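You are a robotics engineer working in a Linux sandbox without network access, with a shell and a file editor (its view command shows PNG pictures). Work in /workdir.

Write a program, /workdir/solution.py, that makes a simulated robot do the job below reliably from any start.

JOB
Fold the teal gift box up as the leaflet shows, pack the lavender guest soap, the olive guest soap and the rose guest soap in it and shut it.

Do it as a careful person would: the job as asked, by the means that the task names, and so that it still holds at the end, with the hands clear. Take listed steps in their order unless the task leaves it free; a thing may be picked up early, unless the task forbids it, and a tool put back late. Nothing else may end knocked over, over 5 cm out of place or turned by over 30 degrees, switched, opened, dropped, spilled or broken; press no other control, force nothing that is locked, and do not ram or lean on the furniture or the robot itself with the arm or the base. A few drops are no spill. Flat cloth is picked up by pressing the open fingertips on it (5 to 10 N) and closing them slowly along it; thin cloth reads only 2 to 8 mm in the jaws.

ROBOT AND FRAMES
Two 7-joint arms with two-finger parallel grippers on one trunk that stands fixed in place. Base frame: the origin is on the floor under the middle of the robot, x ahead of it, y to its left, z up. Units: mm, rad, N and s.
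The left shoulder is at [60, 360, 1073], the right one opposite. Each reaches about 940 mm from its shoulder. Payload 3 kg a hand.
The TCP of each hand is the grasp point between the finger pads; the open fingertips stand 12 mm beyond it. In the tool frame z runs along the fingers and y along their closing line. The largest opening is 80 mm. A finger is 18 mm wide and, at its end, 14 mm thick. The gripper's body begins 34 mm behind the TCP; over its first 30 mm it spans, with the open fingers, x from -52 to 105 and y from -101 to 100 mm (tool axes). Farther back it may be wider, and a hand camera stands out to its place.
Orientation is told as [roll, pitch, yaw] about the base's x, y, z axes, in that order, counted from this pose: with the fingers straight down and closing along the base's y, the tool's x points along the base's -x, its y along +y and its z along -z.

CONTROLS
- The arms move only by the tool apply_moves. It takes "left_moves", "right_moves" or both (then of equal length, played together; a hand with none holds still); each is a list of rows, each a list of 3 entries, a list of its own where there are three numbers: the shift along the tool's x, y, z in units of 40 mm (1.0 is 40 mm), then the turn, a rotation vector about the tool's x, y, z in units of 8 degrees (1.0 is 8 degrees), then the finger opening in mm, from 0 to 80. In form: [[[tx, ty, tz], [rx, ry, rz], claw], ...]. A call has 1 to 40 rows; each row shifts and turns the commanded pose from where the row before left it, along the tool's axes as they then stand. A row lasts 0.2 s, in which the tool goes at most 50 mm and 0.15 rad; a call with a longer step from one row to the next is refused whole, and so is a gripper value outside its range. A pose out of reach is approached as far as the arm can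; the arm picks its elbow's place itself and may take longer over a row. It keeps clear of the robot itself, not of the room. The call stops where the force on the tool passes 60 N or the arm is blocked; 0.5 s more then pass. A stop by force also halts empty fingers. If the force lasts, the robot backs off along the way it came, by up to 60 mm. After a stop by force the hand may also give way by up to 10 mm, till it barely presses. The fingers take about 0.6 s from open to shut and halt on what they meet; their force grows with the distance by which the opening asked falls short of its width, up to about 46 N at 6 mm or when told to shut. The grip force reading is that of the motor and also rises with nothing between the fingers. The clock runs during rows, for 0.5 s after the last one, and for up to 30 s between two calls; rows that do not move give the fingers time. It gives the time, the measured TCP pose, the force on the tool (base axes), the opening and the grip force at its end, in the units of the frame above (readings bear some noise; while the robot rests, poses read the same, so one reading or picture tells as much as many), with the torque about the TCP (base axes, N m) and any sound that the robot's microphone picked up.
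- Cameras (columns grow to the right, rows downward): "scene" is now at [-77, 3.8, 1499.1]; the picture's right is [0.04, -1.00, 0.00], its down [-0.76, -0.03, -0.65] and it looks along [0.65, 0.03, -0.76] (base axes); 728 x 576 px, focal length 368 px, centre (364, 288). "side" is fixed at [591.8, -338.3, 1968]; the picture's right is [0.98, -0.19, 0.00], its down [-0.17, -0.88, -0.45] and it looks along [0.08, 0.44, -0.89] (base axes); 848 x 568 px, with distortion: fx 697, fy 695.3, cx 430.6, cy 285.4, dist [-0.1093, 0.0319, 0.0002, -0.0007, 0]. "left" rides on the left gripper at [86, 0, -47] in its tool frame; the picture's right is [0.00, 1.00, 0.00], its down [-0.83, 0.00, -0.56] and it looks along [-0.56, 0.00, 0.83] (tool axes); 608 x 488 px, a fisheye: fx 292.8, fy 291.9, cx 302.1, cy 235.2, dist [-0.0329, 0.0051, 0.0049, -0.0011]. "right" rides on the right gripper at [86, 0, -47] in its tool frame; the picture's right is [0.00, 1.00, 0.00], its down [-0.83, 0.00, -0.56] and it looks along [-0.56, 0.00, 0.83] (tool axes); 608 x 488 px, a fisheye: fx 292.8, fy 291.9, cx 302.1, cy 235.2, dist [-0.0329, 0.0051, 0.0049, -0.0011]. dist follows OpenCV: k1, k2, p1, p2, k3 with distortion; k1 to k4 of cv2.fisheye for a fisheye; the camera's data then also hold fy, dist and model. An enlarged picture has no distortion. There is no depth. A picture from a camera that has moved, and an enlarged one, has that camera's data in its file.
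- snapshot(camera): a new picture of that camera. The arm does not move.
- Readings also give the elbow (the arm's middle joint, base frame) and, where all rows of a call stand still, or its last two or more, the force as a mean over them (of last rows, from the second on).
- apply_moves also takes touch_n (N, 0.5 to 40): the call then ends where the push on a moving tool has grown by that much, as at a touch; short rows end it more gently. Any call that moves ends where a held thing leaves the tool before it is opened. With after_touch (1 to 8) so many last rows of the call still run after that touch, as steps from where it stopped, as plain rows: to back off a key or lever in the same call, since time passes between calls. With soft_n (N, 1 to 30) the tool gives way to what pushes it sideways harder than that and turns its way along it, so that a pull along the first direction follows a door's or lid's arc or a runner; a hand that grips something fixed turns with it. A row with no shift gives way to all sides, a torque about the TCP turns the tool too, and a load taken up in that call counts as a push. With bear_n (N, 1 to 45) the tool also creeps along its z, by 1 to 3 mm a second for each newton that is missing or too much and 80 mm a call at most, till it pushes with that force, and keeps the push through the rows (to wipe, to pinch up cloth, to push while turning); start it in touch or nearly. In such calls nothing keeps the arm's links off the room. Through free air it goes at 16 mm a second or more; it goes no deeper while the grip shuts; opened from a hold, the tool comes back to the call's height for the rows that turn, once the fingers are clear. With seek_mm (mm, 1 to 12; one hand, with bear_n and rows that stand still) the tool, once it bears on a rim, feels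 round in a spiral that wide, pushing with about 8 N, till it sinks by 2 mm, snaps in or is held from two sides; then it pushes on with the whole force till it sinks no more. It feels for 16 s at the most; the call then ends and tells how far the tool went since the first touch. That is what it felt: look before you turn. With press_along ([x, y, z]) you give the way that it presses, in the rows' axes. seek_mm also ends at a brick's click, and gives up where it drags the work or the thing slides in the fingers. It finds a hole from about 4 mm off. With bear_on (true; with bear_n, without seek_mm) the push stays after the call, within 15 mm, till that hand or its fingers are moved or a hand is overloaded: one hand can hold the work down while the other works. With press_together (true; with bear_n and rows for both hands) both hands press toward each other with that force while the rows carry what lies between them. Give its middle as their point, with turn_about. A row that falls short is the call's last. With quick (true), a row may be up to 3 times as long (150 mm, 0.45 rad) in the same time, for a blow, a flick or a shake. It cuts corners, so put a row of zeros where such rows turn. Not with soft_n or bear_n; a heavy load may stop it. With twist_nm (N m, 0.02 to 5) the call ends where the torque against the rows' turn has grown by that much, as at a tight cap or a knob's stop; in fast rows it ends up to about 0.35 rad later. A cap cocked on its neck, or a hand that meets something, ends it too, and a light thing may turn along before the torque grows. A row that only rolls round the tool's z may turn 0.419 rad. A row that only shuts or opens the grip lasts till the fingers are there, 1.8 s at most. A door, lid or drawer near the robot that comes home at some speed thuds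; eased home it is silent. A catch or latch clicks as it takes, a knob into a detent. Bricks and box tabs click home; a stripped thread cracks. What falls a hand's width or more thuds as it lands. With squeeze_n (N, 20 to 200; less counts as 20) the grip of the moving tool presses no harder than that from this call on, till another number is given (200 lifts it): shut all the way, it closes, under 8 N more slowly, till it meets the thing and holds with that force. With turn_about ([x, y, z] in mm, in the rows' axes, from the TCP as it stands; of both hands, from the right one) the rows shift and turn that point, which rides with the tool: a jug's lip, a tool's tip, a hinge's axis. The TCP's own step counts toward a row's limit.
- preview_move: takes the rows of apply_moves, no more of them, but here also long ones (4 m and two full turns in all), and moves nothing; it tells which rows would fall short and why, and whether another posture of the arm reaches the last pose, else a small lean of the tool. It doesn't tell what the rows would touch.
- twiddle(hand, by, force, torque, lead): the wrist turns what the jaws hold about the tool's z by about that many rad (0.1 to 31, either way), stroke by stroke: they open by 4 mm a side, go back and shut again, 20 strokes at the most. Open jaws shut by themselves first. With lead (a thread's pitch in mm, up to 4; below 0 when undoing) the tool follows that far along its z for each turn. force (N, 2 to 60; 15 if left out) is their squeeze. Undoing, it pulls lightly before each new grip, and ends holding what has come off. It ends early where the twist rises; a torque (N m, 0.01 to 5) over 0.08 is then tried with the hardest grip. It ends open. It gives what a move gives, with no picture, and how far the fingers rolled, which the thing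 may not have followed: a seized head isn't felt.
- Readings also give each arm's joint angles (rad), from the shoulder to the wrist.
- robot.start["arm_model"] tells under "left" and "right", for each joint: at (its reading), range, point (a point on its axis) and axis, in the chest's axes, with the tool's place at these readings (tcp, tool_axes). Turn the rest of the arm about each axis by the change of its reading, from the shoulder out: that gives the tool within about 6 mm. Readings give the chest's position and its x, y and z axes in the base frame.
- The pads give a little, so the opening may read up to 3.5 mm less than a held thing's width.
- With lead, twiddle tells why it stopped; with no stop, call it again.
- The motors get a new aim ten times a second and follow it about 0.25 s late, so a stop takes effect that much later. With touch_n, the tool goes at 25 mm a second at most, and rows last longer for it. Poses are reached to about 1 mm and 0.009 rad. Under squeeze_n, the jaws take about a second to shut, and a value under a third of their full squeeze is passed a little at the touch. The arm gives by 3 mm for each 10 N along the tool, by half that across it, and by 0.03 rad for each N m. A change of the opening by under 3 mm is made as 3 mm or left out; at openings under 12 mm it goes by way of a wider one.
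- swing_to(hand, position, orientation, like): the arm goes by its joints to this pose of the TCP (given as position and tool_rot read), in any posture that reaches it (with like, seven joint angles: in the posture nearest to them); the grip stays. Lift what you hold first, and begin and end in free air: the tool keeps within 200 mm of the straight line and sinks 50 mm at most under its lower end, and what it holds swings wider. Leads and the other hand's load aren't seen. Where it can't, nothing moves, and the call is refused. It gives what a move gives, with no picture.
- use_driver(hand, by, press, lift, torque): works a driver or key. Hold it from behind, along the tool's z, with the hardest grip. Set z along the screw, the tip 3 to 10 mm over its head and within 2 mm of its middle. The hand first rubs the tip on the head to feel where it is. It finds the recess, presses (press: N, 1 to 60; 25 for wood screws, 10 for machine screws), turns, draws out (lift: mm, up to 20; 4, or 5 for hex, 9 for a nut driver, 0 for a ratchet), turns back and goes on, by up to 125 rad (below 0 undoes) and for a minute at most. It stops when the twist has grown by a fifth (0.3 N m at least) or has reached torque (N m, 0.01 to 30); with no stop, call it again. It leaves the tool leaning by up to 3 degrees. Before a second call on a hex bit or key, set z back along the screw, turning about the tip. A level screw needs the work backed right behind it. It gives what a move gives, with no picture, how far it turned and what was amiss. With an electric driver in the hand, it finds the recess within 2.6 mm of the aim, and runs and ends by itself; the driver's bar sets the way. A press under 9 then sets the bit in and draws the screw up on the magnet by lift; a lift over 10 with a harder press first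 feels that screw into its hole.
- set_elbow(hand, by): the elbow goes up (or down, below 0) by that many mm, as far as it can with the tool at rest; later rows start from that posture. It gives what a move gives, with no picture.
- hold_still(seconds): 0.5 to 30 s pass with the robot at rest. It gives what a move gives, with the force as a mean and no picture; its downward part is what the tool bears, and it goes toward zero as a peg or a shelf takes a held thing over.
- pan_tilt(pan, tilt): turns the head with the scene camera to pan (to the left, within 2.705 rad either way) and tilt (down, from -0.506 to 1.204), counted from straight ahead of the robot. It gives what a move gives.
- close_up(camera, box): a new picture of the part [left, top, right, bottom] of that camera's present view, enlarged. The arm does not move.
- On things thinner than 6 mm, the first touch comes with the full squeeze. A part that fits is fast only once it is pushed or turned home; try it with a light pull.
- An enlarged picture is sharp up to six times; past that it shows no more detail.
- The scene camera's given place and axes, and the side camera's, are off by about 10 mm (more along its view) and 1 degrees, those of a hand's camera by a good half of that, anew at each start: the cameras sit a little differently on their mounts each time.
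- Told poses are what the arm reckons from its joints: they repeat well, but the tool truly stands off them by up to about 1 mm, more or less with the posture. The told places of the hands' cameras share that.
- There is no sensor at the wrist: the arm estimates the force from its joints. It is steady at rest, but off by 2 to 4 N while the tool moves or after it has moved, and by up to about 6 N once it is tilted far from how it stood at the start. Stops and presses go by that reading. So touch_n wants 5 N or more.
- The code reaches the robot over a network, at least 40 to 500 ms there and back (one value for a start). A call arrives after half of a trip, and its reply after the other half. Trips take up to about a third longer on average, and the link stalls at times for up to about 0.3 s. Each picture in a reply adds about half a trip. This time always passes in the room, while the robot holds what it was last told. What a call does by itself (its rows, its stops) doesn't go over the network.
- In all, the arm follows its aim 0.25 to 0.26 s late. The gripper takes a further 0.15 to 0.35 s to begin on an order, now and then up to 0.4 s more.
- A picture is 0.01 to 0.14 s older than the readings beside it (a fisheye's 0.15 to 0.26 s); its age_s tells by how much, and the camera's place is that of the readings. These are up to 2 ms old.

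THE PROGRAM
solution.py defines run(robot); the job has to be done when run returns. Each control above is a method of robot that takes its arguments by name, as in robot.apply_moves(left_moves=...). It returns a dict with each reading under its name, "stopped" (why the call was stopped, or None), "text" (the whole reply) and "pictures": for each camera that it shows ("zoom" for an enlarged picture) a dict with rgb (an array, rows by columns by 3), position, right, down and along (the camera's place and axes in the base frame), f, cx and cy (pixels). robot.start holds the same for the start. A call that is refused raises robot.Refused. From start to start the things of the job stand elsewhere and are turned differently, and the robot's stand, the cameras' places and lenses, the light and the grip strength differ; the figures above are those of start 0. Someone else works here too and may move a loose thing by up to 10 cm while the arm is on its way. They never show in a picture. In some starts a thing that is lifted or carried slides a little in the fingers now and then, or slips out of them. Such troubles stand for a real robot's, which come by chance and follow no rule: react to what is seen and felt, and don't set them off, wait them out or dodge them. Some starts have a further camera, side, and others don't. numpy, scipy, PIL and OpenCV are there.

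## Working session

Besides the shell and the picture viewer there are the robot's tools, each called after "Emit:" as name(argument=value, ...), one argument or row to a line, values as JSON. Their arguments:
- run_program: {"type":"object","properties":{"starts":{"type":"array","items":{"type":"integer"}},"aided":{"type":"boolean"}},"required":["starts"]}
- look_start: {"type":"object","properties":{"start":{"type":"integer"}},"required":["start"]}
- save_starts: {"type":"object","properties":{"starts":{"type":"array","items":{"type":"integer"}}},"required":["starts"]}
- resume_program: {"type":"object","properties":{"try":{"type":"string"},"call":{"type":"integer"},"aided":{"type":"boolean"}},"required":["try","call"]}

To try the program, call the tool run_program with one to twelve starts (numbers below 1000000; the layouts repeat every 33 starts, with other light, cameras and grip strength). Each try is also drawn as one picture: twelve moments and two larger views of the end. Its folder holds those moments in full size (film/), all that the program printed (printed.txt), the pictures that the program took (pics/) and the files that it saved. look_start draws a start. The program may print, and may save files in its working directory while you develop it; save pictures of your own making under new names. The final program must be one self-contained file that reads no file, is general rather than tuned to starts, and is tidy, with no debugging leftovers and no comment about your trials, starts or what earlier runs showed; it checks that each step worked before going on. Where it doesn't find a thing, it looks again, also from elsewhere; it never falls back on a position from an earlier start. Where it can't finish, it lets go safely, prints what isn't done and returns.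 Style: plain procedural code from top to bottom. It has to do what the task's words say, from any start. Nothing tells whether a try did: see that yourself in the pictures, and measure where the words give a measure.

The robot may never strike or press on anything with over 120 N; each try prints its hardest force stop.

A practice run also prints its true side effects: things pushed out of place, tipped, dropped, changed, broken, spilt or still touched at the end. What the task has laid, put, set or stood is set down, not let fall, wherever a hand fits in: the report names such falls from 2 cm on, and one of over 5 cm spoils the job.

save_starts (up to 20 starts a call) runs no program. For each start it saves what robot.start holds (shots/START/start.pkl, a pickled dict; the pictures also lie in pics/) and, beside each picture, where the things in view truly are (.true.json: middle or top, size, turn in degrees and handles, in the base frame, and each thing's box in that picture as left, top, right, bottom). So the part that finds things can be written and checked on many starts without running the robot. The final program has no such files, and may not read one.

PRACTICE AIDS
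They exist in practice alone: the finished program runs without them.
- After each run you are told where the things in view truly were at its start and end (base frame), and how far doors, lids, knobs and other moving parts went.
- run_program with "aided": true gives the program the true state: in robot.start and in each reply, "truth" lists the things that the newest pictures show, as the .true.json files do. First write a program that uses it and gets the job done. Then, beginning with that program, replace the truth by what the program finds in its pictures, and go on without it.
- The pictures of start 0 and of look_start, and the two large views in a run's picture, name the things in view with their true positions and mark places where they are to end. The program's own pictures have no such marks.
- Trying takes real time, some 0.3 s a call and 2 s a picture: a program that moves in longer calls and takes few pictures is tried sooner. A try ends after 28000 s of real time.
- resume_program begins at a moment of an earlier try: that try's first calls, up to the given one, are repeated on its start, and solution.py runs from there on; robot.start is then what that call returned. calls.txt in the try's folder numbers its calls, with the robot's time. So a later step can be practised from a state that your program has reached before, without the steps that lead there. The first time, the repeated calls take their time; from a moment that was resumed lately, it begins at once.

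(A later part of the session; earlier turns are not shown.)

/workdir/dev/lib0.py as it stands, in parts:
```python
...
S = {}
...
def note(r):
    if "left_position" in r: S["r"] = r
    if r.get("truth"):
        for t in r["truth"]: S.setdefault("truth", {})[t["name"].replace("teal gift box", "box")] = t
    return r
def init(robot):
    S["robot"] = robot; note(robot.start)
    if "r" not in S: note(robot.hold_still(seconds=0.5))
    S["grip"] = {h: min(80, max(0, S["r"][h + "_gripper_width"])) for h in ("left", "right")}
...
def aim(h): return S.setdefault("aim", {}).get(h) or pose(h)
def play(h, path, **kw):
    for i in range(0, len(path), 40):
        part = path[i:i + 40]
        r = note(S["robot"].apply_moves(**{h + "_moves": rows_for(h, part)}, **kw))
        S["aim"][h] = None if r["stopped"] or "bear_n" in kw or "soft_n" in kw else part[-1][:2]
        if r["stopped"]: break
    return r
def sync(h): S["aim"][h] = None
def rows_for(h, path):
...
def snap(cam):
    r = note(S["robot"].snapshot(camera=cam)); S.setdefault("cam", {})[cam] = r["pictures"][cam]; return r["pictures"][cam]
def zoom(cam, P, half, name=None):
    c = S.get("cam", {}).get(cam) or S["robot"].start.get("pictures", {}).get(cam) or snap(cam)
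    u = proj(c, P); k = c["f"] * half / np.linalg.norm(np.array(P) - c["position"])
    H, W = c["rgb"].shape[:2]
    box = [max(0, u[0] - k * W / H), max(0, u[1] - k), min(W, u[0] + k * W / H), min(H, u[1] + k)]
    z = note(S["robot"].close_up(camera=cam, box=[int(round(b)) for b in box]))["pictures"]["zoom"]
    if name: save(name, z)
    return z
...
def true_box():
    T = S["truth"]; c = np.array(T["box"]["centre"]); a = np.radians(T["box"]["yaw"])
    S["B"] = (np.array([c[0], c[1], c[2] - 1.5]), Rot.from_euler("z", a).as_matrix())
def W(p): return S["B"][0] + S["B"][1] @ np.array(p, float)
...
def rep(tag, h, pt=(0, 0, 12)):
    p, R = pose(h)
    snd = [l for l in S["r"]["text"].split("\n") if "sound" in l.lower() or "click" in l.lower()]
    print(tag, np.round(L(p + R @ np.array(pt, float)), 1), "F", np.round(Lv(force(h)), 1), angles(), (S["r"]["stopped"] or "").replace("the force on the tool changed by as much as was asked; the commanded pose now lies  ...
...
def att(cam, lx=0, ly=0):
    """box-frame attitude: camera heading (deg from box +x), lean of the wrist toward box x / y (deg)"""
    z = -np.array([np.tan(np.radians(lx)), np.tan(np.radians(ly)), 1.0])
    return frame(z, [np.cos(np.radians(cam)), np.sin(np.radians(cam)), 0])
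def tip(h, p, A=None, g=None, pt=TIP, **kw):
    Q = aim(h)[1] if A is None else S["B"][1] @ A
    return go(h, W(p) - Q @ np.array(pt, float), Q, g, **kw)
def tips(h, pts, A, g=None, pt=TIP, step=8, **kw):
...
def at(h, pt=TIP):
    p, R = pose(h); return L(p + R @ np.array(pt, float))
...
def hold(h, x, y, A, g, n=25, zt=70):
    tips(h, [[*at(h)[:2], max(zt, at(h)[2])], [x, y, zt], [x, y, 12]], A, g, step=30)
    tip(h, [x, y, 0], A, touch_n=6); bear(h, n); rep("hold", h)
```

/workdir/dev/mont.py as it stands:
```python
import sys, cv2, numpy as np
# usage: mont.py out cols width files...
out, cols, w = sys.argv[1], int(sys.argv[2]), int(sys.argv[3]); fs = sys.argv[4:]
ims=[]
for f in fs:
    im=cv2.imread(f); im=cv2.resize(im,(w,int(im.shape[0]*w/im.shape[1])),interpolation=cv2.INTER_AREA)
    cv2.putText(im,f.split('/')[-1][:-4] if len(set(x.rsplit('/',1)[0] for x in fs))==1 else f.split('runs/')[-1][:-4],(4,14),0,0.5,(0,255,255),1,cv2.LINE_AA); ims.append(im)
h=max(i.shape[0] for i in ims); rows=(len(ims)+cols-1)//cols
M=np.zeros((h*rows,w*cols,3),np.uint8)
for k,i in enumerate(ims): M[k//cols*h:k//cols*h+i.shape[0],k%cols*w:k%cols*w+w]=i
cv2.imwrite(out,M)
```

```bash
cd /workdir/dev; cat > fold0.py <<'E'
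Z = np.array([0, 0, 1.0])
HAND = {-1: "left", 1: "right"}
def out_att(s, lean=12, ly=0): return att(0 if s > 0 else 180, s * lean, ly)
def wait(t): return note(S["robot"].hold_still(seconds=t))
def up(h, z=90):
    sync(h); return tips(h, [[*at(h)[:2], z]], S["B"][1].T @ aim(h)[1], step=20)
def edge_lift(h, A, edge, n, rad, top, name):
    n = np.array([*n, 0.0]); e = np.array([*edge, 0.0])
    E = (0, -13 * np.sign(A[:, 1] @ n), 12)
    tips(h, [e + 8 * n + 90 * Z, e + 8 * n + 6 * Z], A, 0, E, step=30)
    tip(h, e + 8 * n - 5 * Z, A, pt=E, touch_n=5, step=1)
    z0 = at(h, E)[2] + 0.7
    tips(h, [e + 8 * n + (z0 + 1) * Z, e + 5 * n + z0 * Z], A, pt=E)
    tip(h, e - 6 * n + z0 * Z, A, pt=E, touch_n=5, step=1); p0 = at(h, E); rep(name + " edge", h, E)
    tips(h, [[*(p0 - n * (rad * (1 - np.cos(a)) + 2.5))[:2], z0 + rad * np.sin(a)] for a in np.radians([0, 0, *np.arange(3, top + 1, 3)])], A, pt=E, step=2); rep(" arc", h, E)
    tips(h, [at(h, E) + 25 * n], A, pt=E); rep(" off", h, E)
def flap_up(s, x0, y, rad, amax, t, name, r):
    h = HAND[s]
    edge_lift(h, att(270), (s * (x0 + rad), y), (s, 0), rad, 42, name)
    A = out_att(s); E = (-8.7, 0, 12)
    P = lambda t, r, dz=0: [s*(x0 + r*np.cos(t) + 1.5*np.sin(t)), y, 1.5 + r*np.sin(t) - 1.5*np.cos(t) - dz]
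    pts = [[s*(x0+rad+15), y, 30], [s*(x0+rad+6), y, 5.5]] + [P(t, rad - 2, 9) for t in np.radians(np.arange(20, 61, 5))] + [P(t, r) for t in np.radians(np.arange(70, amax + 1, 5))]
    tips(h, pts, A, pt=E, step=4); rep(" over", h, E)
    wait(t); up(h); rep(" rest", h)
def ear(s, f, amax, t, side=75):
    h = HAND[s]; A = out_att(s); pts = []
    for a in np.radians(np.arange(-20, amax + 1, 10)):
        z = np.interp(np.degrees(a), [100, 160], [32, 18]); zc = np.interp(np.degrees(a), [60, 120], [46, z])
        d = np.array([-s * np.sin(a), f * np.cos(a)]); n = np.array([s * np.cos(a), f * np.sin(a)])
        c = np.array([s * (96.5 + zc / np.tan(np.radians(side))), f * 58.2]) + 30 * d + (1.5 + 8.7 * abs(n[0]) + 13 * abs(n[1])) * n
        pts.append([*c, z])
    tips(h, [[*pts[0][:2], 90], pts[0]], A, 0, step=30)
    tips(h, pts, A, step=5); rep(f"ear {s} {f}", h)
    if t: wait(t)
    tips(h, pts[::-1][1:5], A); up(h); rep(" rest", h)
def tray_a():
    tip("left", [-180, 0, 100], att(270), 0)
    tip("right", [50, 0, 150], att(0, 12), 50)
    snap("scene"); true_box()
    hold("right", 50, 0, out_att(1), 50, 30)
    flap_up(-1, 96.5, 0, 48, 130, 12, "LS", 38)
    up("right"); tip("right", [170, 0, 90], att(270), 0); true_box()
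    hold("left", -50, 0, out_att(-1), 50, 30)
    flap_up(1, 96.5, 0, 48, 130, 12, "RS", 38)
    zoom("scene", W([0, 0, 20]), 150, "z0")
    ear(1, -1, 130, 3); ear(1, 1, 180, 12)
    up("left"); tip("left", [-150, 0, 90]); true_box()
    hold("right", 22, 0, out_att(1), 40, 30)
    ear(-1, -1, 130, 3); ear(-1, 1, 180, 12)
    up("right"); tip("right", [200, -150, 150]); tip("left", [-200, 50, 150]); true_box()
    zoom("scene", W([0, 0, 20]), 150, "z1"); rep("end", "left")
E
cat > e6.py <<'E'
def run(robot):
    init(robot); true_box(); tray_a()
E
cat lib0.py fold0.py e6.py > ../solution.py
```

```text
(no output)
```

Emit:
run_program(
  starts=[3],
  aided=true,
)

```text
start 3: the program ran to its end; ended at 218 s after 61 calls; force stops 1, the hardest at 94 N; side effects: none; picture: runs/010_start3/film.png
truly, at the start (base frame, mm): teal gift box middle [502.0, -53.0, 750.0], turned -85.0 degrees; lavender guest soap middle [589.0, -343.0, 769.0], turned 93.0 degrees; teal gift box inside top [504.0, -53.0, 751.0], turned -85.0 degrees; olive guest soap middle [517.0, -342.0, 769.0], turned 90.0 degrees; rose guest soap middle [445.0, -341.0, 769.0], turned 87.0 degrees; soap drying board middle [517.0, -342.0, 753.0], turned 90.0 degrees; hand towel middle [384.0, -671.0, 1181.0], its own corners [[267.0, -643.0, 1053.0], [495.0, -712.0, 1055.0], [499.0, -689.0, 1063.0], [273.0, -633.0, 1064.0]], 6% lying open; teal gift box front wall middle [417.0, -60.0, 750.0], turned to -0.0 degrees (shut 90.0, open 0.0); teal gift box wall top middle [389.0, -62.0, 750.0], turned to -0.0 degrees (shut 90.0, open 0.0); teal gift box left side middle [493.0, 67.0, 750.0], turned to 0.0 degrees (shut 90.0, open 0.0); teal gift box back wall middle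 [588.0, -46.0, 750.0], turned to -0.0 degrees (shut 90.0, open 0.0); teal gift box left front ear middle [405.0, 60.0, 750.0], turned to -0.0 degrees (shut 90.0, open 0.0); teal gift box inner wall middle [363.0, -64.0, 750.0], turned to -0.0 degrees (shut 90.0, open 0.0); teal gift box left back ear middle [577.0, 74.0, 750.0], turned to 0.0 degrees (shut 90.0, open 0.0); teal gift box right side middle [512.0, -173.0, 750.0], turned to 0.0 degrees (shut 90.0, open 0.0); teal gift box right front ear middle [425.0, -180.0, 750.0], turned to -0.0 degrees (shut 90.0, open 0.0)
truly, at the end (base frame, mm): teal gift box middle [516.0, -51.0, 750.0], turned -88.0 degrees; lavender guest soap middle [589.0, -343.0, 769.0], turned 93.0 degrees; teal gift box inside top [518.0, -51.0, 751.0], turned -88.0 degrees; olive guest soap middle [517.0, -342.0, 769.0], turned 90.0 degrees; rose guest soap middle [445.0, -341.0, 769.0], turned 87.0 degrees; teal gift box left side middle [514.0, 49.0, 774.0], turned to 82.0 degrees (shut 90.0, open 0.0); teal gift box right front ear middle [432.0, -174.0, 750.0], turned to -0.0 degrees (shut 90.0, open 0.0); teal gift box left back ear middle [599.0, 51.0, 773.0], turned to -0.5 degrees (shut 90.0, open 0.0); teal gift box left front ear middle [426.0, 47.0, 774.0], turned to -0.5 degrees (shut 90.0, open 0.0); soap drying board middle [517.0, -342.0, 753.0], turned 90.0 degrees; teal gift box right side middle [519.0, -171.0, 750.0], turned to 0.6 degrees (shut 90.0, open 0.0); teal gift box left lid wing middle [682.0, 63.0, 750.0], turned to 0.0 degrees (shut 90.0, open 0.0); teal gift box inner wall middle [376.0, -54.0, 750.0], turned to 0.9 degrees (shut 90.0, open 0.0); teal gift box wall top middle [403.0, -54.0, 750.0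], turned to -0.2 degrees (shut 90.0, open 0.0); teal gift box front wall middle [431.0, -53.0, 750.0], turned to 0.0 degrees (shut 90.0, open 0.0); teal gift box back wall middle [602.0, -49.0, 750.0], turned to 0.0 degrees (shut 90.0, open 0.0)
truly, parts that move: teal gift box front wall turns from 90 (shut) to 0 (open) degrees: -0 at the start, -0 to -0 on the way, 0 at the end; teal gift box wall top turns from 90 (shut) to 0 (open) degrees: -0 at the start, -0.2 to -0 on the way, -0.2 at the end; teal gift box left side turns from 90 (shut) to 0 (open) degrees: 0 at the start, 0 to 138.7 on the way, 82 at the end; teal gift box back wall turns from 90 (shut) to 0 (open) degrees: -0 at the start, -0 to 0.1 on the way, 0 at the end; teal gift box left front ear turns from 90 (shut) to 0 (open) degrees: -0 at the start, -7.7 to 1.5 on the way, -0.5 at the end; teal gift box inner wall turns from 90 (shut) to 0 (open) degrees: -0 at the start, -0 to 0.9 on the way, 0.9 at the end; teal gift box left back ear turns from 90 (shut) to 0 (open) degrees: 0 at the start, -8.8 to 0 on the way, -0.5 at the end; teal gift box right side turns from 90 (shut) to 0 (open) degrees: 0 at the start, 0 to 0.6 on the way, 0.6 at the end
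hold [50.1  0.8  4.2] F [ -0.  -11.7  31.4]  box=[502, -53, 750] -85 t0 
LS edge [-144.6    0.5    1.5] F [ 0.2 -1.3 -0.6]  box=[503, -53, 750] -85 t0 stopped in row 9 (left hand): touch
 arc [-132.3    0.7   32.9] F [-6.5 -2.2  1.1] LS=42 box=[503, -53, 750] -85 t0 
 off [-157.6    0.5   32.3] F [ 0.9 -0.4 -1. ] LS=17 box=[503, -53, 750] -85 t0 
 over [-73.8   0.7  31.7] F [-2.   1.4  1.3] LS=130 box=[504, -53, 750] -85 t0 
 rest [-82.4  -0.4  89.5] F [ 0.3  0.6 -0.7] LS=77 box=[504, -53, 750] -85 t0 
hold [-49.3  -0.7   4.8] F [-4.6 -8.1 29.6] LS=77 box=[504, -53, 750] -85 t0 
RS edge [138.2   0.1   1.2] F [ 0.2 -2.1  0.6] LS=77 box=[504, -45, 750] -86 t0 
 arc [122.3  -0.   32.7] F [-0.2 -2.6 -1.1] LS=77 box=[505, -42, 750] -86 t0 
 off [147.   -0.4  32.6] F [-2.8 -2.3 -0.1] LS=77 box=[505, -42, 750] -86 t0 
 over [73.1 -0.9 32. ] F [ 0.8 -2.8  1.2] LS=77 box=[505, -43, 750] -86 t0 
 rest [81.6 -0.6 89.7] F [ 0.3 -2.   0.4] LS=77 box=[505, -43, 750] -86 t0 
ear 1 -1 [ 69.  -51.6  25.7] F [-2.5 -4.   0.4] LS=77 box=[506, -43, 750] -86 t0 
 rest [ 77.3 -71.9  88.9] F [-2.5 -3.7  0.3] LS=77 box=[506, -43, 750] -86 t0 
ear 1 1 [90.8 27.7 17.4] F [-0.6 -3.2  2.1] LS=77 box=[507, -44, 750] -86 t0 
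 rest [70.9 45.4 89.6] F [-2.1 -3.2  1.8] LS=77 box=[507, -44, 750] -86 t0 
hold [21.9  0.4  4.4] F [ 3.2 -9.3 29.8] LS=77 box=[507, -44, 750] -86 t0 
ear -1 -1 [-70.1 -57.1  28.8] F [ -6.3 -13.8  12.8] LS=138 RS=1 LFE=-3 LBE=-7 RBE=1 IW=1 box=[515, -50, 750] -87 t0 
 rest [-77.  -72.5  89.1] F [ 0.9  0.1 -0.9] LS=82 RS=1 LFE=2 LBE=-1 RBE=1 IW=1 box=[515, -50, 750] -87 t0 
ear -1 1 [-91.7  27.7  17.2] F [-2.5  0.9  1. ] LS=116 RS=1 LFE=-1 LBE=-1 RBE=1 IW=1 box=[515, -50, 750] -87 t0 
 rest [-71.1  44.9  90.3] F [-0.2 -0.9 -0.3] LS=82 RS=1 LFE=-0 LBE=-0 RBE=1 IW=1 box=[517, -51, 750] -89 t0 
end [-206.1   34.8  149.7] F [ 1.7 -0.2 -1.1] LS=82 RS=1 LFE=-0 LBE=-0 IW=1 box=[516, -51, 750] -88 t0
```

```bash
cd /workdir; d=$(ls -d runs/*|tail -1); head -12 $d/printed.txt; python3 dev/mont.py pics/a.png 2 600 $d/z?.png; tail -1 $d/calls.txt
```

```text
hold [50.1  0.8  4.2] F [ -0.  -11.7  31.4]  box=[502, -53, 750] -85 t0 
LS edge [-144.6    0.5    1.5] F [ 0.2 -1.3 -0.6]  box=[503, -53, 750] -85 t0 stopped in row 9 (left hand): touch
 arc [-132.3    0.7   32.9] F [-6.5 -2.2  1.1] LS=42 box=[503, -53, 750] -85 t0 
 off [-157.6    0.5   32.3] F [ 0.9 -0.4 -1. ] LS=17 box=[503, -53, 750] -85 t0 
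 over [-73.8   0.7  31.7] F [-2.   1.4  1.3] LS=130 box=[504, -53, 750] -85 t0 
 rest [-82.4  -0.4  89.5] F [ 0.3  0.6 -0.7] LS=77 box=[504, -53, 750] -85 t0 
hold [-49.3  -0.7   4.8] F [-4.6 -8.1 29.6] LS=77 box=[504, -53, 750] -85 t0 
RS edge [138.2   0.1   1.2] F [ 0.2 -2.1  0.6] LS=77 box=[504, -45, 750] -86 t0 
 arc [122.3  -0.   32.7] F [-0.2 -2.6 -1.1] LS=77 box=[505, -42, 750] -86 t0 
 off [147.   -0.4  32.6] F [-2.8 -2.3 -0.1] LS=77 box=[505, -42, 750] -86 t0 
 over [73.1 -0.9 32. ] F [ 0.8 -2.8  1.2] LS=77 box=[505, -43, 750] -86 t0 
 rest [81.6 -0.6 89.7] F [ 0.3 -2.   0.4] LS=77 box=[505, -43, 750] -86 t0 
61 218.0 s close_up
```

View /workdir/pics/a.png

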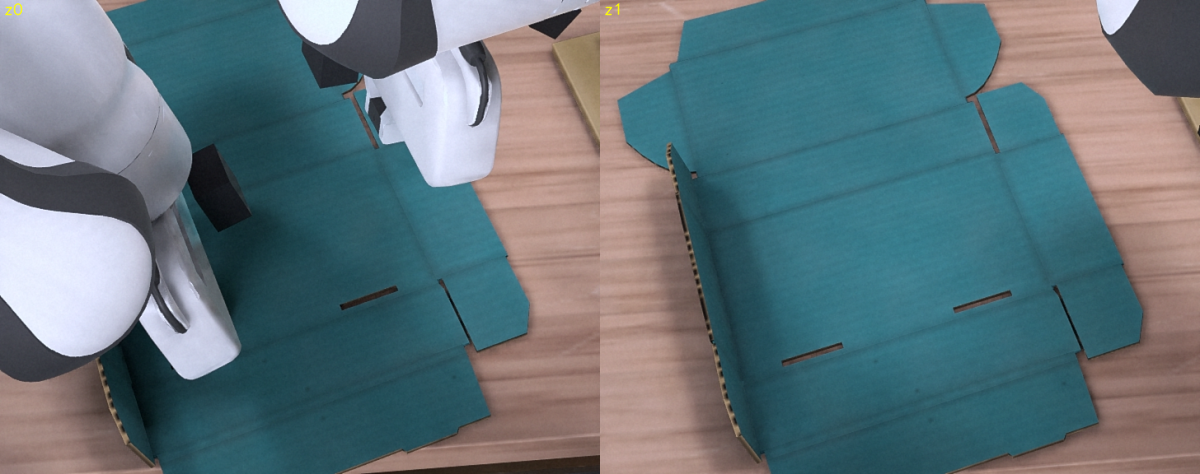

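```bash
cd /workdir/dev; python3 - <<'E'
s=open('fold0.py').read()
s=s.replace('''    sync(h); return tips(h, [[*at(h)[:2], z]], S["B"][1].T @ aim(h)[1], step=20)''','''    sync(h); tips(h, [[*at(h)[:2], z]], S["B"][1].T @ aim(h)[1], step=20); sync(h)''')
a=s.index("def ear("); b=s.index("def tray_a")
s=s[:a]+'''def ear(s, f, amax, t):
    h = HAND[s]; A = out_att(s, 6); pts = []
    for d in np.arange(-20, amax + 1, 10):
        a = np.radians(d)
        corner = np.array([s * (96.5 - 42 * np.sin(a)), f * (58.2 + 42 * np.cos(a))]) + 1.5 * np.array([s * np.cos(a), f * np.sin(a)])
        c = corner + [s * np.interp(d, [70, 110], [8.7, -8.7]), f * np.interp(d, [0, 60, 120, 170], [13, 22, 22, 6])]
        pts.append([*c, 14])
    tips(h, [[*pts[0][:2], 90], pts[0]], A, 0, step=30)
    for i in range(0, len(pts), 3):
        tips(h, pts[i:i+3], A, step=5); rep(f"ear {s} {f}", h)
    if t: wait(t)
    tips(h, pts[::-1][1:8], A); up(h); rep(" rest", h)
'''+s[b:]
open('fold0.py','w').write(s)
s=open('lib0.py').read()
s=s.replace('''        if r["stopped"]: break
    return r
def sync''','''        if r["stopped"] and "as much as was asked" not in r["stopped"]: print("!!", r["stopped"], at(h))
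        if r["stopped"]: break
    return r
def sync''')
open('lib0.py','w').write(s)
E
cat lib0.py fold0.py e6.py > ../solution.py
```

```text
(no output)
```

Emit:
run_program(
  starts=[3],
  aided=true,
)

```text
start 3: the program ran to its end; ended at 253 s after 83 calls; force stops 2, the hardest at 180 N; side effects: none; picture: runs/011_start3/film.png
truly, at the start (base frame, mm): teal gift box middle [502.0, -53.0, 750.0], turned -85.0 degrees; lavender guest soap middle [589.0, -343.0, 769.0], turned 93.0 degrees; teal gift box inside top [504.0, -53.0, 751.0], turned -85.0 degrees; olive guest soap middle [517.0, -342.0, 769.0], turned 90.0 degrees; rose guest soap middle [445.0, -341.0, 769.0], turned 87.0 degrees; soap drying board middle [517.0, -342.0, 753.0], turned 90.0 degrees; hand towel middle [384.0, -671.0, 1181.0], its own corners [[267.0, -643.0, 1053.0], [495.0, -712.0, 1055.0], [499.0, -689.0, 1063.0], [273.0, -633.0, 1064.0]], 6% lying open; teal gift box front wall middle [417.0, -60.0, 750.0], turned to -0.0 degrees (shut 90.0, open 0.0); teal gift box wall top middle [389.0, -62.0, 750.0], turned to -0.0 degrees (shut 90.0, open 0.0); teal gift box left side middle [493.0, 67.0, 750.0], turned to 0.0 degrees (shut 90.0, open 0.0); teal gift box back wall middle [588.0, -46.0, 750.0], turned to -0.0 degrees (shut 90.0, open 0.0); teal gift box left front ear middle [405.0, 60.0, 750.0], turned to -0.0 degrees (shut 90.0, open 0.0); teal gift box inner wall middle [363.0, -64.0, 750.0], turned to -0.0 degrees (shut 90.0, open 0.0); teal gift box left back ear middle [577.0, 74.0, 750.0], turned to 0.0 degrees (shut 90.0, open 0.0); teal gift box right side middle [512.0, -173.0, 750.0], turned to 0.0 degrees (shut 90.0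, open 0.0); teal gift box right front ear middle [425.0, -180.0, 750.0], turned to -0.0 degrees (shut 90.0, open 0.0)
truly, at the end (base frame, mm): teal gift box middle [592.0, -54.0, 750.0], turned -87.0 degrees; lavender guest soap middle [589.0, -343.0, 769.0], turned 93.0 degrees; teal gift box inside top [593.0, -54.0, 751.0], turned -87.0 degrees; olive guest soap middle [517.0, -342.0, 769.0], turned 90.0 degrees; rose guest soap middle [445.0, -341.0, 769.0], turned 87.0 degrees; teal gift box right front ear middle [511.0, -150.0, 775.0], turned to 21.0 degrees (shut 90.0, open 0.0); teal gift box left side middle [586.0, 48.0, 773.0], turned to 76.5 degrees (shut 90.0, open 0.0); soap drying board middle [517.0, -342.0, 753.0], turned 90.0 degrees; teal gift box right side middle [597.0, -156.0, 773.0], turned to 77.8 degrees (shut 90.0, open 0.0); teal gift box inner wall middle [452.0, -62.0, 751.0], turned to 0.1 degrees (shut 90.0, open 0.0); teal gift box wall top middle [479.0, -60.0, 750.0], turned to 1.2 degrees (shut 90.0, open 0.0); teal gift box left front ear middle [502.0, 31.0, 776.0], turned to 24.9 degrees (shut 90.0, open 0.0); teal gift box front wall middle [506.0, -59.0, 750.0], turned to 0.0 degrees (shut 90.0, open 0.0); teal gift box left back ear middle [671.0, 52.0, 773.0], turned to -0.8 degrees (shut 90.0, open 0.0); teal gift box right back ear middle [682.0, -152.0, 773.0], turned to -0.4 degrees (shut 90.0, open 0.0); teal gift box left lid wing middle [755.0, 64.0, 750.0], turned to 0.2 degrees (shut 90.0, open 0.0)
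truly, parts that move: teal gift box front wall turns from 90 (shut) to 0 (open) degrees: -0 at the start, -8.2 to 0.1 on the way, 0 at the end; teal gift box wall top turns from 90 (shut) to 0 (open) degrees: -0 at the start, -0 to 6.1 on the way, 1.2 at the end; teal gift box left side turns from 90 (shut) to 0 (open) degrees: 0 at the start, 0 to 129.1 on the way, 76.5 at the end; teal gift box back wall turns from 90 (shut) to 0 (open) degrees: -0 at the start, -0.1 to 2.3 on the way, -0 at the end; teal gift box left front ear turns from 90 (shut) to 0 (open) degrees: -0 at the start, -0.1 to 41.8 on the way, 24.9 at the end; teal gift box inner wall turns from 90 (shut) to 0 (open) degrees: -0 at the start, -0.1 to 0.1 on the way, 0.1 at the end; teal gift box left back ear turns from 90 (shut) to 0 (open) degrees: 0 at the start, -0.8 to 0 on the way, -0.8 at the end; teal gift box right side turns from 90 (shut) to 0 (open) degrees: 0 at the start, 0 to 131.4 on the way, 77.8 at the end
S=91 RS=78 RFE=21 WT=1 box=[542, 6, 750] -83 t0 
ear 1 1 [86.2 22.5 13.4] F [-2.7 -2.1  1. ] LS=91 RS=78 RFE=21 WT=1 box=[543, 6, 750] -83 t0 
 rest [48.8 67.3 89.8] F [-2.3 -1.3 -1.3] LS=92 RS=78 RFE=21 WT=1 box=[546, 8, 750] -80 t0 
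hold [22.1  1.5  4.3] F [  4.1 -11.2  30.6] LS=76 RS=78 RFE=21 WT=1 box=[546, 8, 750] -80 t0 
ear -1 -1 [-106.6 -113.3   14.2] F [-0.7 -1.  -0.6] LS=83 RS=78 LFE=7 RFE=21 WT=1 box=[546, 8, 750] -80 t0 
ear -1 -1 [ -85.5 -113.2   13.8] F [-2.1 -0.9  0.5] LS=94 RS=78 LFE=26 RFE=21 WT=1 box=[546, 8, 750] -80 t0 
ear -1 -1 [ -74.2 -106.2   14.3] F [-18.4 -14.    7. ] LS=99 RS=78 LFE=34 RFE=21 FW=-4 WT=3 BW=1 box=[551, 6, 751] -80 t1 
ear -1 -1 [-63.6 -89.2  15. ] F [-32.2 -25.6  14.4] LS=101 RS=78 LFE=42 RFE=21 FW=-8 WT=6 BW=2 box=[562, -1, 752] -83 t2 
!! stopped in row 6 (right hand): the force on the tool passed its limit at 60 N (the readings are from after the stop); the commanded pose is now the measured one [-53.  -61.   15.3]
ear -1 -1 [-53.  -61.   15.3] F [ 0.6 -0.3 -0.2] LS=87 RS=78 LFE=35 RFE=21 LBE=-1 WT=1 box=[589, -31, 750] -91 t0 stopped in row 6 (right hand): the force on the tool passed its limit at 60 N (the readings are from after the stop); the commanded pose is now the measured one
ear -1 -1 [-55.8 -51.3  14.6] F [ 0.3 -1.3  0.1] LS=83 RS=78 LFE=32 RFE=21 LBE=-1 WT=1 box=[594, -36, 750] -91 t0 
 rest [ -70.9 -102.9   89.3] F [0.2 0.5 0. ] LS=76 RS=78 LFE=25 RFE=21 LBE=-1 WT=1 box=[594, -40, 750] -89 t0 
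ear -1 1 [-105.2  113.    14.5] F [ 0.4 -0.9 -0.2] LS=76 RS=78 LFE=25 RFE=21 LBE=-1 WT=1 box=[594, -40, 750] -89 t0 
ear -1 1 [-84.5 112.9  14.9] F [-1.  -0.4 -1.1] LS=76 RS=78 LFE=25 RFE=21 LBE=-1 WT=1 box=[594, -40, 750] -89 t0 
ear -1 1 [-67.6 102.3  15. ] F [-0.6 -0.2 -1.4] LS=76 RS=78 LFE=25 RFE=21 LBE=-1 WT=1 box=[594, -40, 750] -89 t0 
ear -1 1 [-53.   81.5  14.7] F [-0.9  0.2  0.5] LS=78 RS=78 LFE=25 RFE=21 LBE=-1 WT=1 box=[593, -44, 750] -89 t0 
ear -1 1 [-48.9  60.4  15.3] F [-0.3  0.9  1.1] LS=76 RS=78 LFE=25 RFE=21 LBE=-1 WT=1 box=[591, -53, 750] -87 t0 
ear -1 1 [-64.3  35.3  14.8] F [ 1.2  0.3 -0.2] LS=76 RS=78 LFE=25 RFE=21 LBE=-1 WT=1 box=[591, -53, 750] -87 t0 
ear -1 1 [-84.5  22.1  14.7] F [ 0.2 -1.  -1.5] LS=76 RS=78 LFE=25 RFE=21 LBE=-1 WT=1 box=[591, -53, 750] -87 t0 
 rest [-46.   66.7  89.5] F [ 0.6 -1.3 -1.6] LS=76 RS=78 LFE=25 RFE=21 LBE=-1 WT=1 box=[592, -54, 750] -87 t0 
end [-268.6  -17.5  151.4] F [ 0.1 -0.1  0.2] LS=76 RS=78 LFE=25 RFE=21 LBE=-1 WT=1 box=[592, -54, 750] -87 t0
```

```bash
cd /workdir; d=$(ls -d runs/*|tail -1); sed -n 7,19p $d/printed.txt; python3 dev/mont.py pics/a.png 2 600 $d/z?.png; tail -1 $d/calls.txt
```

```text
hold [-49.7  -0.3   4.6] F [-6.8 -9.6 31.7] LS=76 box=[504, -53, 750] -85 t0 
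RS edge [144.7  -0.    1.3] F [1.4 0.3 0.6] LS=76 box=[504, -53, 750] -85 t0 stopped in row 9 (right hand): touch
 arc [132.1   0.3  33.1] F [ 6.9 -2.5  1.2] LS=76 RS=42 box=[504, -53, 750] -86 t0 
 off [156.8   0.3  33.2] F [-3.1 -2.3 -0.1] LS=76 RS=17 box=[504, -53, 750] -86 t0 
 over [73.3 -0.  31. ] F [ 2.9 -2.8  2.3] LS=76 RS=131 box=[505, -53, 750] -86 t0 
 rest [81.4  0.  90.3] F [-0.2 -1.9  0.1] LS=76 RS=78 box=[505, -54, 750] -86 t0 
ear 1 -1 [ 107.1 -113.    14. ] F [-0.7 -2.1 -0.6] LS=76 RS=83 RFE=6 box=[505, -54, 750] -86 t0 
ear 1 -1 [  85.7 -113.    13.1] F [ 2.1 -3.4  0.3] LS=76 RS=94 RFE=25 box=[505, -54, 750] -86 t0 
ear 1 -1 [  75.5 -107.5   13.5] F [ 16.6 -15.7   4.3] LS=76 RS=98 RFE=34 FW=-4 WT=3 BW=1 box=[508, -51, 751] -86 t1 
ear 1 -1 [ 64.4 -87.9  14.3] F [ 31.7 -24.3  10.4] LS=76 RS=100 RFE=43 FW=-8 WT=6 BW=2 box=[518, -41, 752] -82 t2 
!! stopped in row 6 (left hand): the force on the tool passed its limit at 180 N (the readings are from after the stop); the commanded pose is now the measured one [ 47.5 -66.   14.4]
ear 1 -1 [ 47.5 -66.   14.4] F [ 0.2 -1.5  1.1] LS=76 RS=87 RFE=26 WT=1 box=[545, -4, 750] -83 t0 stopped in row 6 (left hand): the force on the tool passed its limit at 180 N (the readings are from after the stop); the commanded pose is now the measured one
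ear 1 -1 [ 55.2 -52.2  13.9] F [-1.2 -4.6  1.1] LS=76 RS=85 RFE=27 WT=1 box=[545, -3, 750] -83 t0 
83 252.2 s close_up
```

View /workdir/pics/a.png

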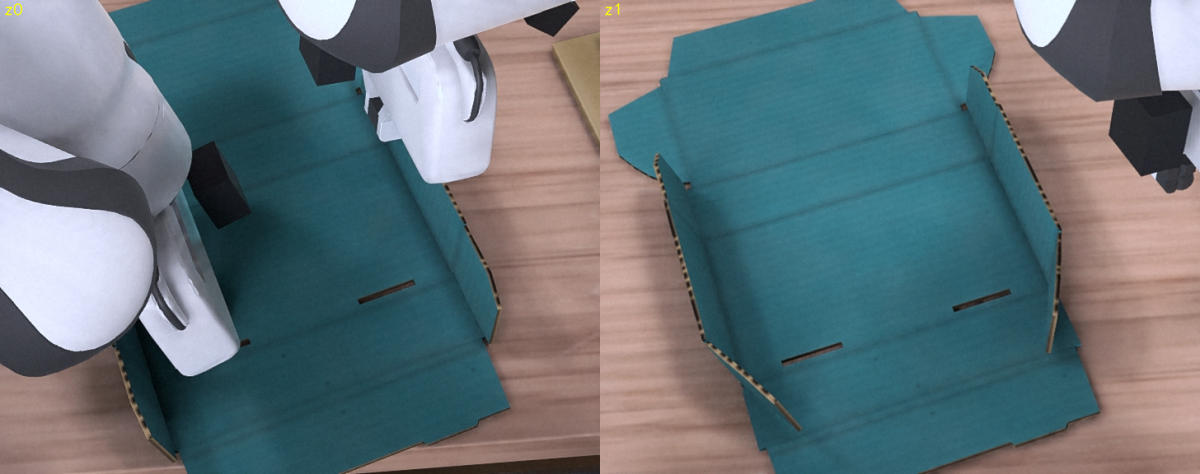

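```bash
cd /workdir/dev; grep -n close_up ../runs/011_start3/calls.txt; python3 - <<'E'
s=open('fold0.py').read()
a=s.index("def ear("); b=s.index("def tray_a")
s=s[:a]+'''def ear(s, f, amax, t):
    h = HAND[s]
    def key(d, g):
        a = np.radians(d); yaw = np.interp(d, [10, 60], [28, 8])
        A = att((0 if s > 0 else 180) - s * f * yaw, s * 12)
        r = np.interp(d, [90, 91, 120, 170], [46, 28.6, 28.6, 60])
        off = 1.5 + np.interp(d, [130, 160, 180], [0, 3, 0])
        corner = np.array([s * (100 - r * np.sin(a)), f * (58.2 + r * np.cos(a)), 13]) + off * np.array([s * np.cos(a), f * np.sin(a), 0])
        E = np.array([-8.7 if d <= 90 else 8.7, g / 2 * np.sign(A[1, 1] * f), 0])
        c = corner - A @ E; c[2] = 13
        return c, A
    def sweep(ds, g, **kw):
        k = [key(d, g) for d in ds]
        tips(h, [c for c, A in k], [A for c, A in k], g, step=5, **kw); rep(f"ear {s} {f} {ds[-1]}", h)
    c, A = key(-10, 80)
    tips(h, [c + [s * 15, 0, 75], c], A, 80, step=25)
    sweep(range(0, 31, 10), 80, touch_n=12)
    sweep(range(40, 61, 10), 80, touch_n=12)
    tips(h, [key(60, 80)[0]], key(60, 80)[1], 40); rep("closed", h)
    sweep(range(90, 131, 10), 40, touch_n=12)
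    if amax > 130: sweep(range(140, amax + 1, 10), 40, touch_n=12)
    if t: wait(t)
    sweep(range(amax, 99, -10), 40); up(h); rep(" rest", h)
'''+s[b:]
open('fold0.py','w').write(s)
E
cat > e6.py <<'E'
def run(robot):
    init(robot); snap("scene"); true_box()
    ear(1, 1, 180, 8); ear(1, -1, 130, 0)
    up("left"); tip("left", [-150, 0, 90]); true_box()
    hold("right", 22, 0, out_att(1), 40, 20)
    ear(-1, 1, 180, 8); ear(-1, -1, 130, 0)
    up("right"); tip("right", [200, -150, 150]); tip("left", [-200, 50, 150]); true_box()
    zoom("scene", W([0, 0, 20]), 150, "z1"); rep("end", "left")
E
cat lib0.py fold0.py e6.py > ../solution.py
```

```text
32:32 114.1 s close_up
83:83 252.2 s close_up
```

Emit:
resume_program(
  try="011_start3",
  call=32,
  aided=true,
)

```text
start 3: the program ran to its end; ended at 226 s after 42 calls; force stops 1, the hardest at 60 N; side effects: none; picture: runs/012_start3/film.png
truly, at the start (base frame, mm): teal gift box middle [502.0, -53.0, 750.0], turned -85.0 degrees; lavender guest soap middle [589.0, -343.0, 769.0], turned 93.0 degrees; teal gift box inside top [504.0, -53.0, 751.0], turned -85.0 degrees; olive guest soap middle [517.0, -342.0, 769.0], turned 90.0 degrees; rose guest soap middle [445.0, -341.0, 769.0], turned 87.0 degrees; soap drying board middle [517.0, -342.0, 753.0], turned 90.0 degrees; hand towel middle [384.0, -671.0, 1181.0], its own corners [[267.0, -643.0, 1053.0], [495.0, -712.0, 1055.0], [499.0, -689.0, 1063.0], [273.0, -633.0, 1064.0]], 6% lying open; teal gift box front wall middle [417.0, -60.0, 750.0], turned to -0.0 degrees (shut 90.0, open 0.0); teal gift box wall top middle [389.0, -62.0, 750.0], turned to -0.0 degrees (shut 90.0, open 0.0); teal gift box left side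 middle [493.0, 67.0, 750.0], turned to 0.0 degrees (shut 90.0, open 0.0); teal gift box back wall middle [588.0, -46.0, 750.0], turned to -0.0 degrees (shut 90.0, open 0.0); teal gift box left front ear middle [405.0, 60.0, 750.0], turned to -0.0 degrees (shut 90.0, open 0.0); teal gift box inner wall middle [363.0, -64.0, 750.0], turned to -0.0 degrees (shut 90.0, open 0.0); teal gift box left back ear middle [577.0, 74.0, 750.0], turned to 0.0 degrees (shut 90.0, open 0.0); teal gift box right side middle [512.0, -173.0, 750.0], turned to 0.0 degrees (shut 90.0, open 0.0); teal gift box right front ear middle [425.0, -180.0, 750.0], turned to -0.0 degrees (shut 90.0, open 0.0)
truly, at the end (base frame, mm): teal gift box middle [563.0, -67.0, 750.0], turned -68.0 degrees; lavender guest soap middle [589.0, -343.0, 769.0], turned 93.0 degrees; teal gift box inside top [565.0, -66.0, 751.0], turned -68.0 degrees; olive guest soap middle [517.0, -342.0, 769.0], turned 90.0 degrees; rose guest soap middle [445.0, -341.0, 769.0], turned 87.0 degrees; teal gift box left back ear middle [583.0, 25.0, 780.0], turned to 102.7 degrees (shut 90.0, open 0.0); teal gift box left side middle [525.0, 29.0, 773.0], turned to 74.4 degrees (shut 90.0, open 0.0); teal gift box left lid wing middle [680.0, 98.0, 750.0], turned to 0.0 degrees (shut 90.0, open 0.0); teal gift box inner wall middle [433.0, -118.0, 750.0], turned to -0.0 degrees (shut 90.0, open 0.0); teal gift box right front ear middle [525.0, -208.0, 762.0], turned to -0.1 degrees (shut 90.0, open 0.0); teal gift box left front ear middle [445.0, -6.0, 774.0], turned to 7.4 degrees (shut 90.0, open 0.0); soap drying board middle [517.0, -342.0, 753.0], turned 90.0 degrees; teal gift box wall top middle [458.0, -108.0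, 750.0], turned to -0.0 degrees (shut 90.0, open 0.0); teal gift box front wall middle [483.0, -98.0, 750.0], turned to -0.0 degrees (shut 90.0, open 0.0); teal gift box back wall middle [643.0, -35.0, 750.0], turned to -0.0 degrees (shut 90.0, open 0.0); teal gift box lid middle [718.0, -5.0, 750.0], turned to 0.0 degrees (shut 90.0, open 0.0)
truly, parts that move: teal gift box front wall turns from 90 (shut) to 0 (open) degrees: -0 at the start, -0 to 1 on the way, -0 at the end; teal gift box wall top turns from 90 (shut) to 0 (open) degrees: -0 at the start, -0 to -0 on the way, -0 at the end; teal gift box left side turns from 90 (shut) to 0 (open) degrees: 0 at the start, 0 to 129.1 on the way, 74.4 at the end; teal gift box back wall turns from 90 (shut) to 0 (open) degrees: -0 at the start, -0.4 to 0.1 on the way, -0 at the end; teal gift box left front ear turns from 90 (shut) to 0 (open) degrees: -0 at the start, -3 to 20.2 on the way, 7.4 at the end; teal gift box inner wall turns from 90 (shut) to 0 (open) degrees: -0 at the start, -0 to -0 on the way, -0 at the end; teal gift box left back ear turns from 90 (shut) to 0 (open) degrees: 0 at the start, 0 to 172 on the way, 102.7 at the end; teal gift box right side turns from 90 (shut) to 0 (open) degrees: 0 at the start, 0 to 131.4 on the way, 30.2 at the end
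 72.  -58.   13.4] F [-0.3 -3.4  0.5] LS=76 RS=28 RFE=-2 RBE=103 box=[509, -48, 750] -88 t0 
ear 1 -1 60 [ 63.1 -41.5  13.6] F [-0.2 -2.9  0.2] LS=76 RS=30 RFE=-2 RBE=103 box=[508, -48, 750] -88 t0 
closed [ 63.  -41.8  14. ] F [-0.  -2.9  0.2] LS=76 RS=30 RFE=-2 RBE=103 box=[508, -49, 750] -88 t0 
ear 1 -1 130 [ 60.  -17.3  13.6] F [-2.1 -4.   1.7] LS=76 RS=30 RFE=-2 RBE=103 box=[508, -49, 750] -88 t0 
ear 1 -1 100 [ 59.5 -35.6  13.5] F [-2.  -2.   1.9] LS=76 RS=30 RFE=-2 RBE=103 box=[508, -49, 750] -88 t0 
 rest [ 59.6 -35.9  90.8] F [ 0.2 -0.5 -1. ] LS=76 RS=30 RFE=-2 RBE=103 box=[508, -49, 750] -88 t0 
hold [22.2 -0.1  4.3] F [ 2.9 -7.1 20.9] LS=76 RS=30 RFE=-2 RBE=103 box=[507, -49, 750] -88 t0 
ear -1 1 30 [-72.2  57.6  13.6] F [-1.  -1.1  0.6] LS=79 RS=30 RFE=-2 LBE=29 RBE=103 box=[508, -49, 750] -88 t0 
ear -1 1 60 [-63.2  40.9  13.9] F [-0.9  0.1  0.3] LS=80 RS=30 RFE=-2 LBE=61 RBE=103 box=[508, -49, 750] -88 t0 
closed [-63.1  41.   13.6] F [0.1 0.9 0. ] LS=80 RS=30 RFE=-2 LBE=94 RBE=103 box=[508, -49, 750] -88 t0 
ear -1 1 130 [-60.7  17.6  13.9] F [ 0.7  0.9 -0.2] LS=78 RS=30 RFE=-2 LBE=134 RBE=103 box=[508, -48, 750] -88 t0 
ear -1 1 180 [-84.4 -20.   15.1] F [4.4 0.2 2.8] LS=42 RS=30 RFE=-2 LBE=172 RBE=103 box=[508, -48, 750] -88 t0 
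ear -1 1 100 [-59.1  36.   16. ] F [ 1.8 -2.   4.3] LS=63 RS=30 RFE=-2 LBE=108 RBE=103 box=[508, -48, 750] -88 t0 
 rest [-59.6  35.8  87.4] F [ 0.8 -0.  -0.1] LS=62 RS=30 RFE=-2 LBE=103 RBE=103 box=[508, -48, 750] -88 t0 
!! stopped in row 9 (left hand): the force on the tool passed its limit at 60 N (the readings are from after the stop); the commanded pose is now the measured one [-104.7  -62.6   42.9]
ear -1 -1 30 [-104.   -62.9   41.1] F [ 0.4 -2.2  1.9] LS=61 RS=30 LFE=-3 LBE=103 RBE=103 FW=1 box=[512, -48, 750] -86 t0 stopped in row 3 (left hand): touch
ear -1 -1 60 [-63.6 -41.1  13.2] F [-0.4 -2.  -2. ] LS=64 RS=30 LFE=2 LBE=103 RBE=103 FW=1 box=[545, -72, 750] -76 t0 
closed [-63.4 -41.1  13.9] F [ 1.2 -1.2  0. ] LS=68 RS=30 LFE=20 LBE=103 RBE=103 FW=1 box=[546, -66, 750] -74 t0 
ear -1 -1 130 [-61.  -18.6  13.2] F [ 0.2 -1.7 -2.1] LS=75 RS=30 LFE=13 LBE=103 RBE=103 box=[570, -65, 750] -73 t0 
ear -1 -1 100 [-60.5 -35.8  13.1] F [ 0.6 -0.6 -0.8] LS=74 RS=30 LFE=8 LBE=103 RBE=103 box=[562, -61, 750] -70 t0 
 rest [-60.8 -35.7  89.6] F [-0.9  0.4 -1.8] LS=74 RS=30 LFE=7 LBE=103 RBE=103 box=[563, -67, 750] -68 t0 
end [-208.4   69.8  149.5] F [-0.1 -0.6 -0.7] LS=74 LFE=7 LBE=103 box=[563, -67, 750] -68 t0
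```

```bash
cd /workdir; d=$(ls -d runs/*|tail -1); echo $d; sed -n 1,6p $d/printed.txt; tail -1 $d/calls.txt
```

```text
runs/012_start3
ear 1 1 30 [72.1 58.4 13.5] F [ 0.9  0.2 -0.7] LS=76 RS=79 RBE=28 box=[505, -54, 750] -86 t0 
ear 1 1 60 [63.4 42.5 12.5] F [-2.3 -1.4  0.9] LS=76 RS=81 RBE=58 box=[505, -54, 750] -86 t0 
closed [63.  42.6 13.3] F [-3.2 -0.6  0.8] LS=76 RS=80 RBE=88 box=[505, -54, 750] -86 t0 
ear 1 1 130 [61.  18.8 13.3] F [-0.9 -0.7  1.8] LS=76 RS=79 RBE=133 box=[505, -54, 750] -86 t0 
ear 1 1 180 [ 85.  -18.7  14.5] F [-8.1 -2.6  3.4] LS=76 RS=36 RBE=172 box=[506, -54, 750] -86 t0 
ear 1 1 100 [58.4 37.2 16.6] F [-2.4 -4.6  9.3] LS=76 RS=58 RBE=106 box=[506, -54, 750] -86 t0 
74 225.5 s close_up
```

```bash
cd /workdir/dev; python3 - <<'E'
s=open('fold0.py').read()
s=s.replace("A = att((0 if s > 0 else 180) - s * f * yaw, s * 12)","A = att((0 if s > 0 else 180) - s * f * yaw, s * np.interp(d, [110, 140], [12, 5]))")
s=s.replace("c[2] = 13","c[2] = np.interp(d, [30, 60, 120, 150], [13, 17, 17, 11])")
s=s.replace("off = 1.5 + np.interp(d, [130, 160, 180], [0, 3, 0])","off = 1.5 + np.interp(d, [130, 160, 180], [0, 3, 3])")
s=s.replace('''    tips(h, [c + [s * 15, 0, 75], c], A, 80, step=25)
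    sweep(range(0, 31, 10), 80, touch_n=12)
    sweep(range(40, 61, 10), 80, touch_n=12)''','''    tips(h, [c + [s * 15, 0, 75], c + [s * 12, 0, 48]], A, 80, step=25)
    tips(h, [c], A, touch_n=10); rep("down", h)
    sweep(range(0, 61, 10), 80, touch_n=12)''')
s=s.replace('; rep("closed", h)','')
s=s.replace("    sweep(range(amax, 99, -10), 40); up(h)","    sweep(range(amax, 109, -10), 40); up(h)")
s=s.replace("    ear(1, -1, 130, 3); ear(1, 1, 180, 12)","    ear(1, 1, 160, 5); ear(1, -1, 130, 0)").replace("    ear(-1, -1, 130, 3); ear(-1, 1, 180, 12)","    ear(-1, 1, 150, 5); ear(-1, -1, 130, 0)")
s=s.replace('48, 130, 12,','48, 130, 6,').replace("50, 30)","50, 22)").replace("40, 30)","40, 18)")
s=s.replace('''    zoom("scene", W([0, 0, 20]), 150, "z0")
''','')
s+='''
def front():
    hold("left", -8, 98, out_att(-1, 10), 80, 25)
    h = "right"
    edge_lift(h, att(0), (20, -162.3), (0, -1), 101, 24, "FW")
    A = att(0, 8, -10); g = 38
    E = (0, (g / 2 + 13) * np.sign(A[1, 1]), 12)
    pts = [[54, -180, 40], [54, -172, 14]]
    tips(h, pts, A, 0, (0, 13 * np.sign(A[1, 1]), 12), step=15); rep("pre", h)
    E0 = (0, 13 * np.sign(A[1, 1]), 12)
    pts = [[54, -170, 7.5]] + [[54, -61.6 - 101 * np.cos(a), 1.5 + 101 * np.sin(a) - 9] for a in np.radians(np.arange(9, 50, 4))]
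    tips(h, pts, A, 0, E0, step=5, touch_n=20); rep("A1", h, E0)
    pts = [[54, -61.6 - 88 * np.cos(a) - 1.5, 1.5 + 88 * np.sin(a)] for a in np.radians(np.arange(55, 71, 5))]
    tips(h, pts, att(0, 8), 0, E0, step=5, touch_n=20); rep("A2", h, E0)
    A = att(0, 8)
    tips(h, [pts[-1]], A, g, E0); rep("open", h, E)
    for aa in ((0,), (15, 30), (45, 60), (70, 80, 86)):
        tips(h, [[54, -58 + 38 * np.sin(a), 51 + 38 * np.cos(a)] for a in np.radians(aa)], A, g, E, step=5, touch_n=20); rep("B", h, E)
    zoom("scene", W([0, -50, 30]), 120, "z2")
    for z in (42, 28, 14):
        tips(h, [[54, -20, z]], A, g, E, step=5, touch_n=25); rep("C", h, E)
    up("left"); tip("left", [-200, 50, 150])
    for g, y in ((28, -53), (18, -55), (12, -57), (0, -58)):
        tips(h, [[54, y, 14]] * 4, A, g); rep(f"pinch {S['r'][h + '_gripper_width']} {S['r'][h + '_grasp_force']}", h)
        print([k for k in S["r"] if not k.startswith(("left", "right", "chest", "head"))])
    tips(h, [[54, y, 14]], A, 30); up(h); tip(h, [200, -150, 150]); rep("end", h)
    zoom("scene", W([0, 0, 30]), 120, "z3")
'''
open('fold0.py','w').write(s)
E
cat > e6.py <<'E'
def run(robot):
    init(robot); true_box(); tray_a(); front()
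E
cat lib0.py fold0.py e6.py > ../solution.py
```

```text
(no output)
```

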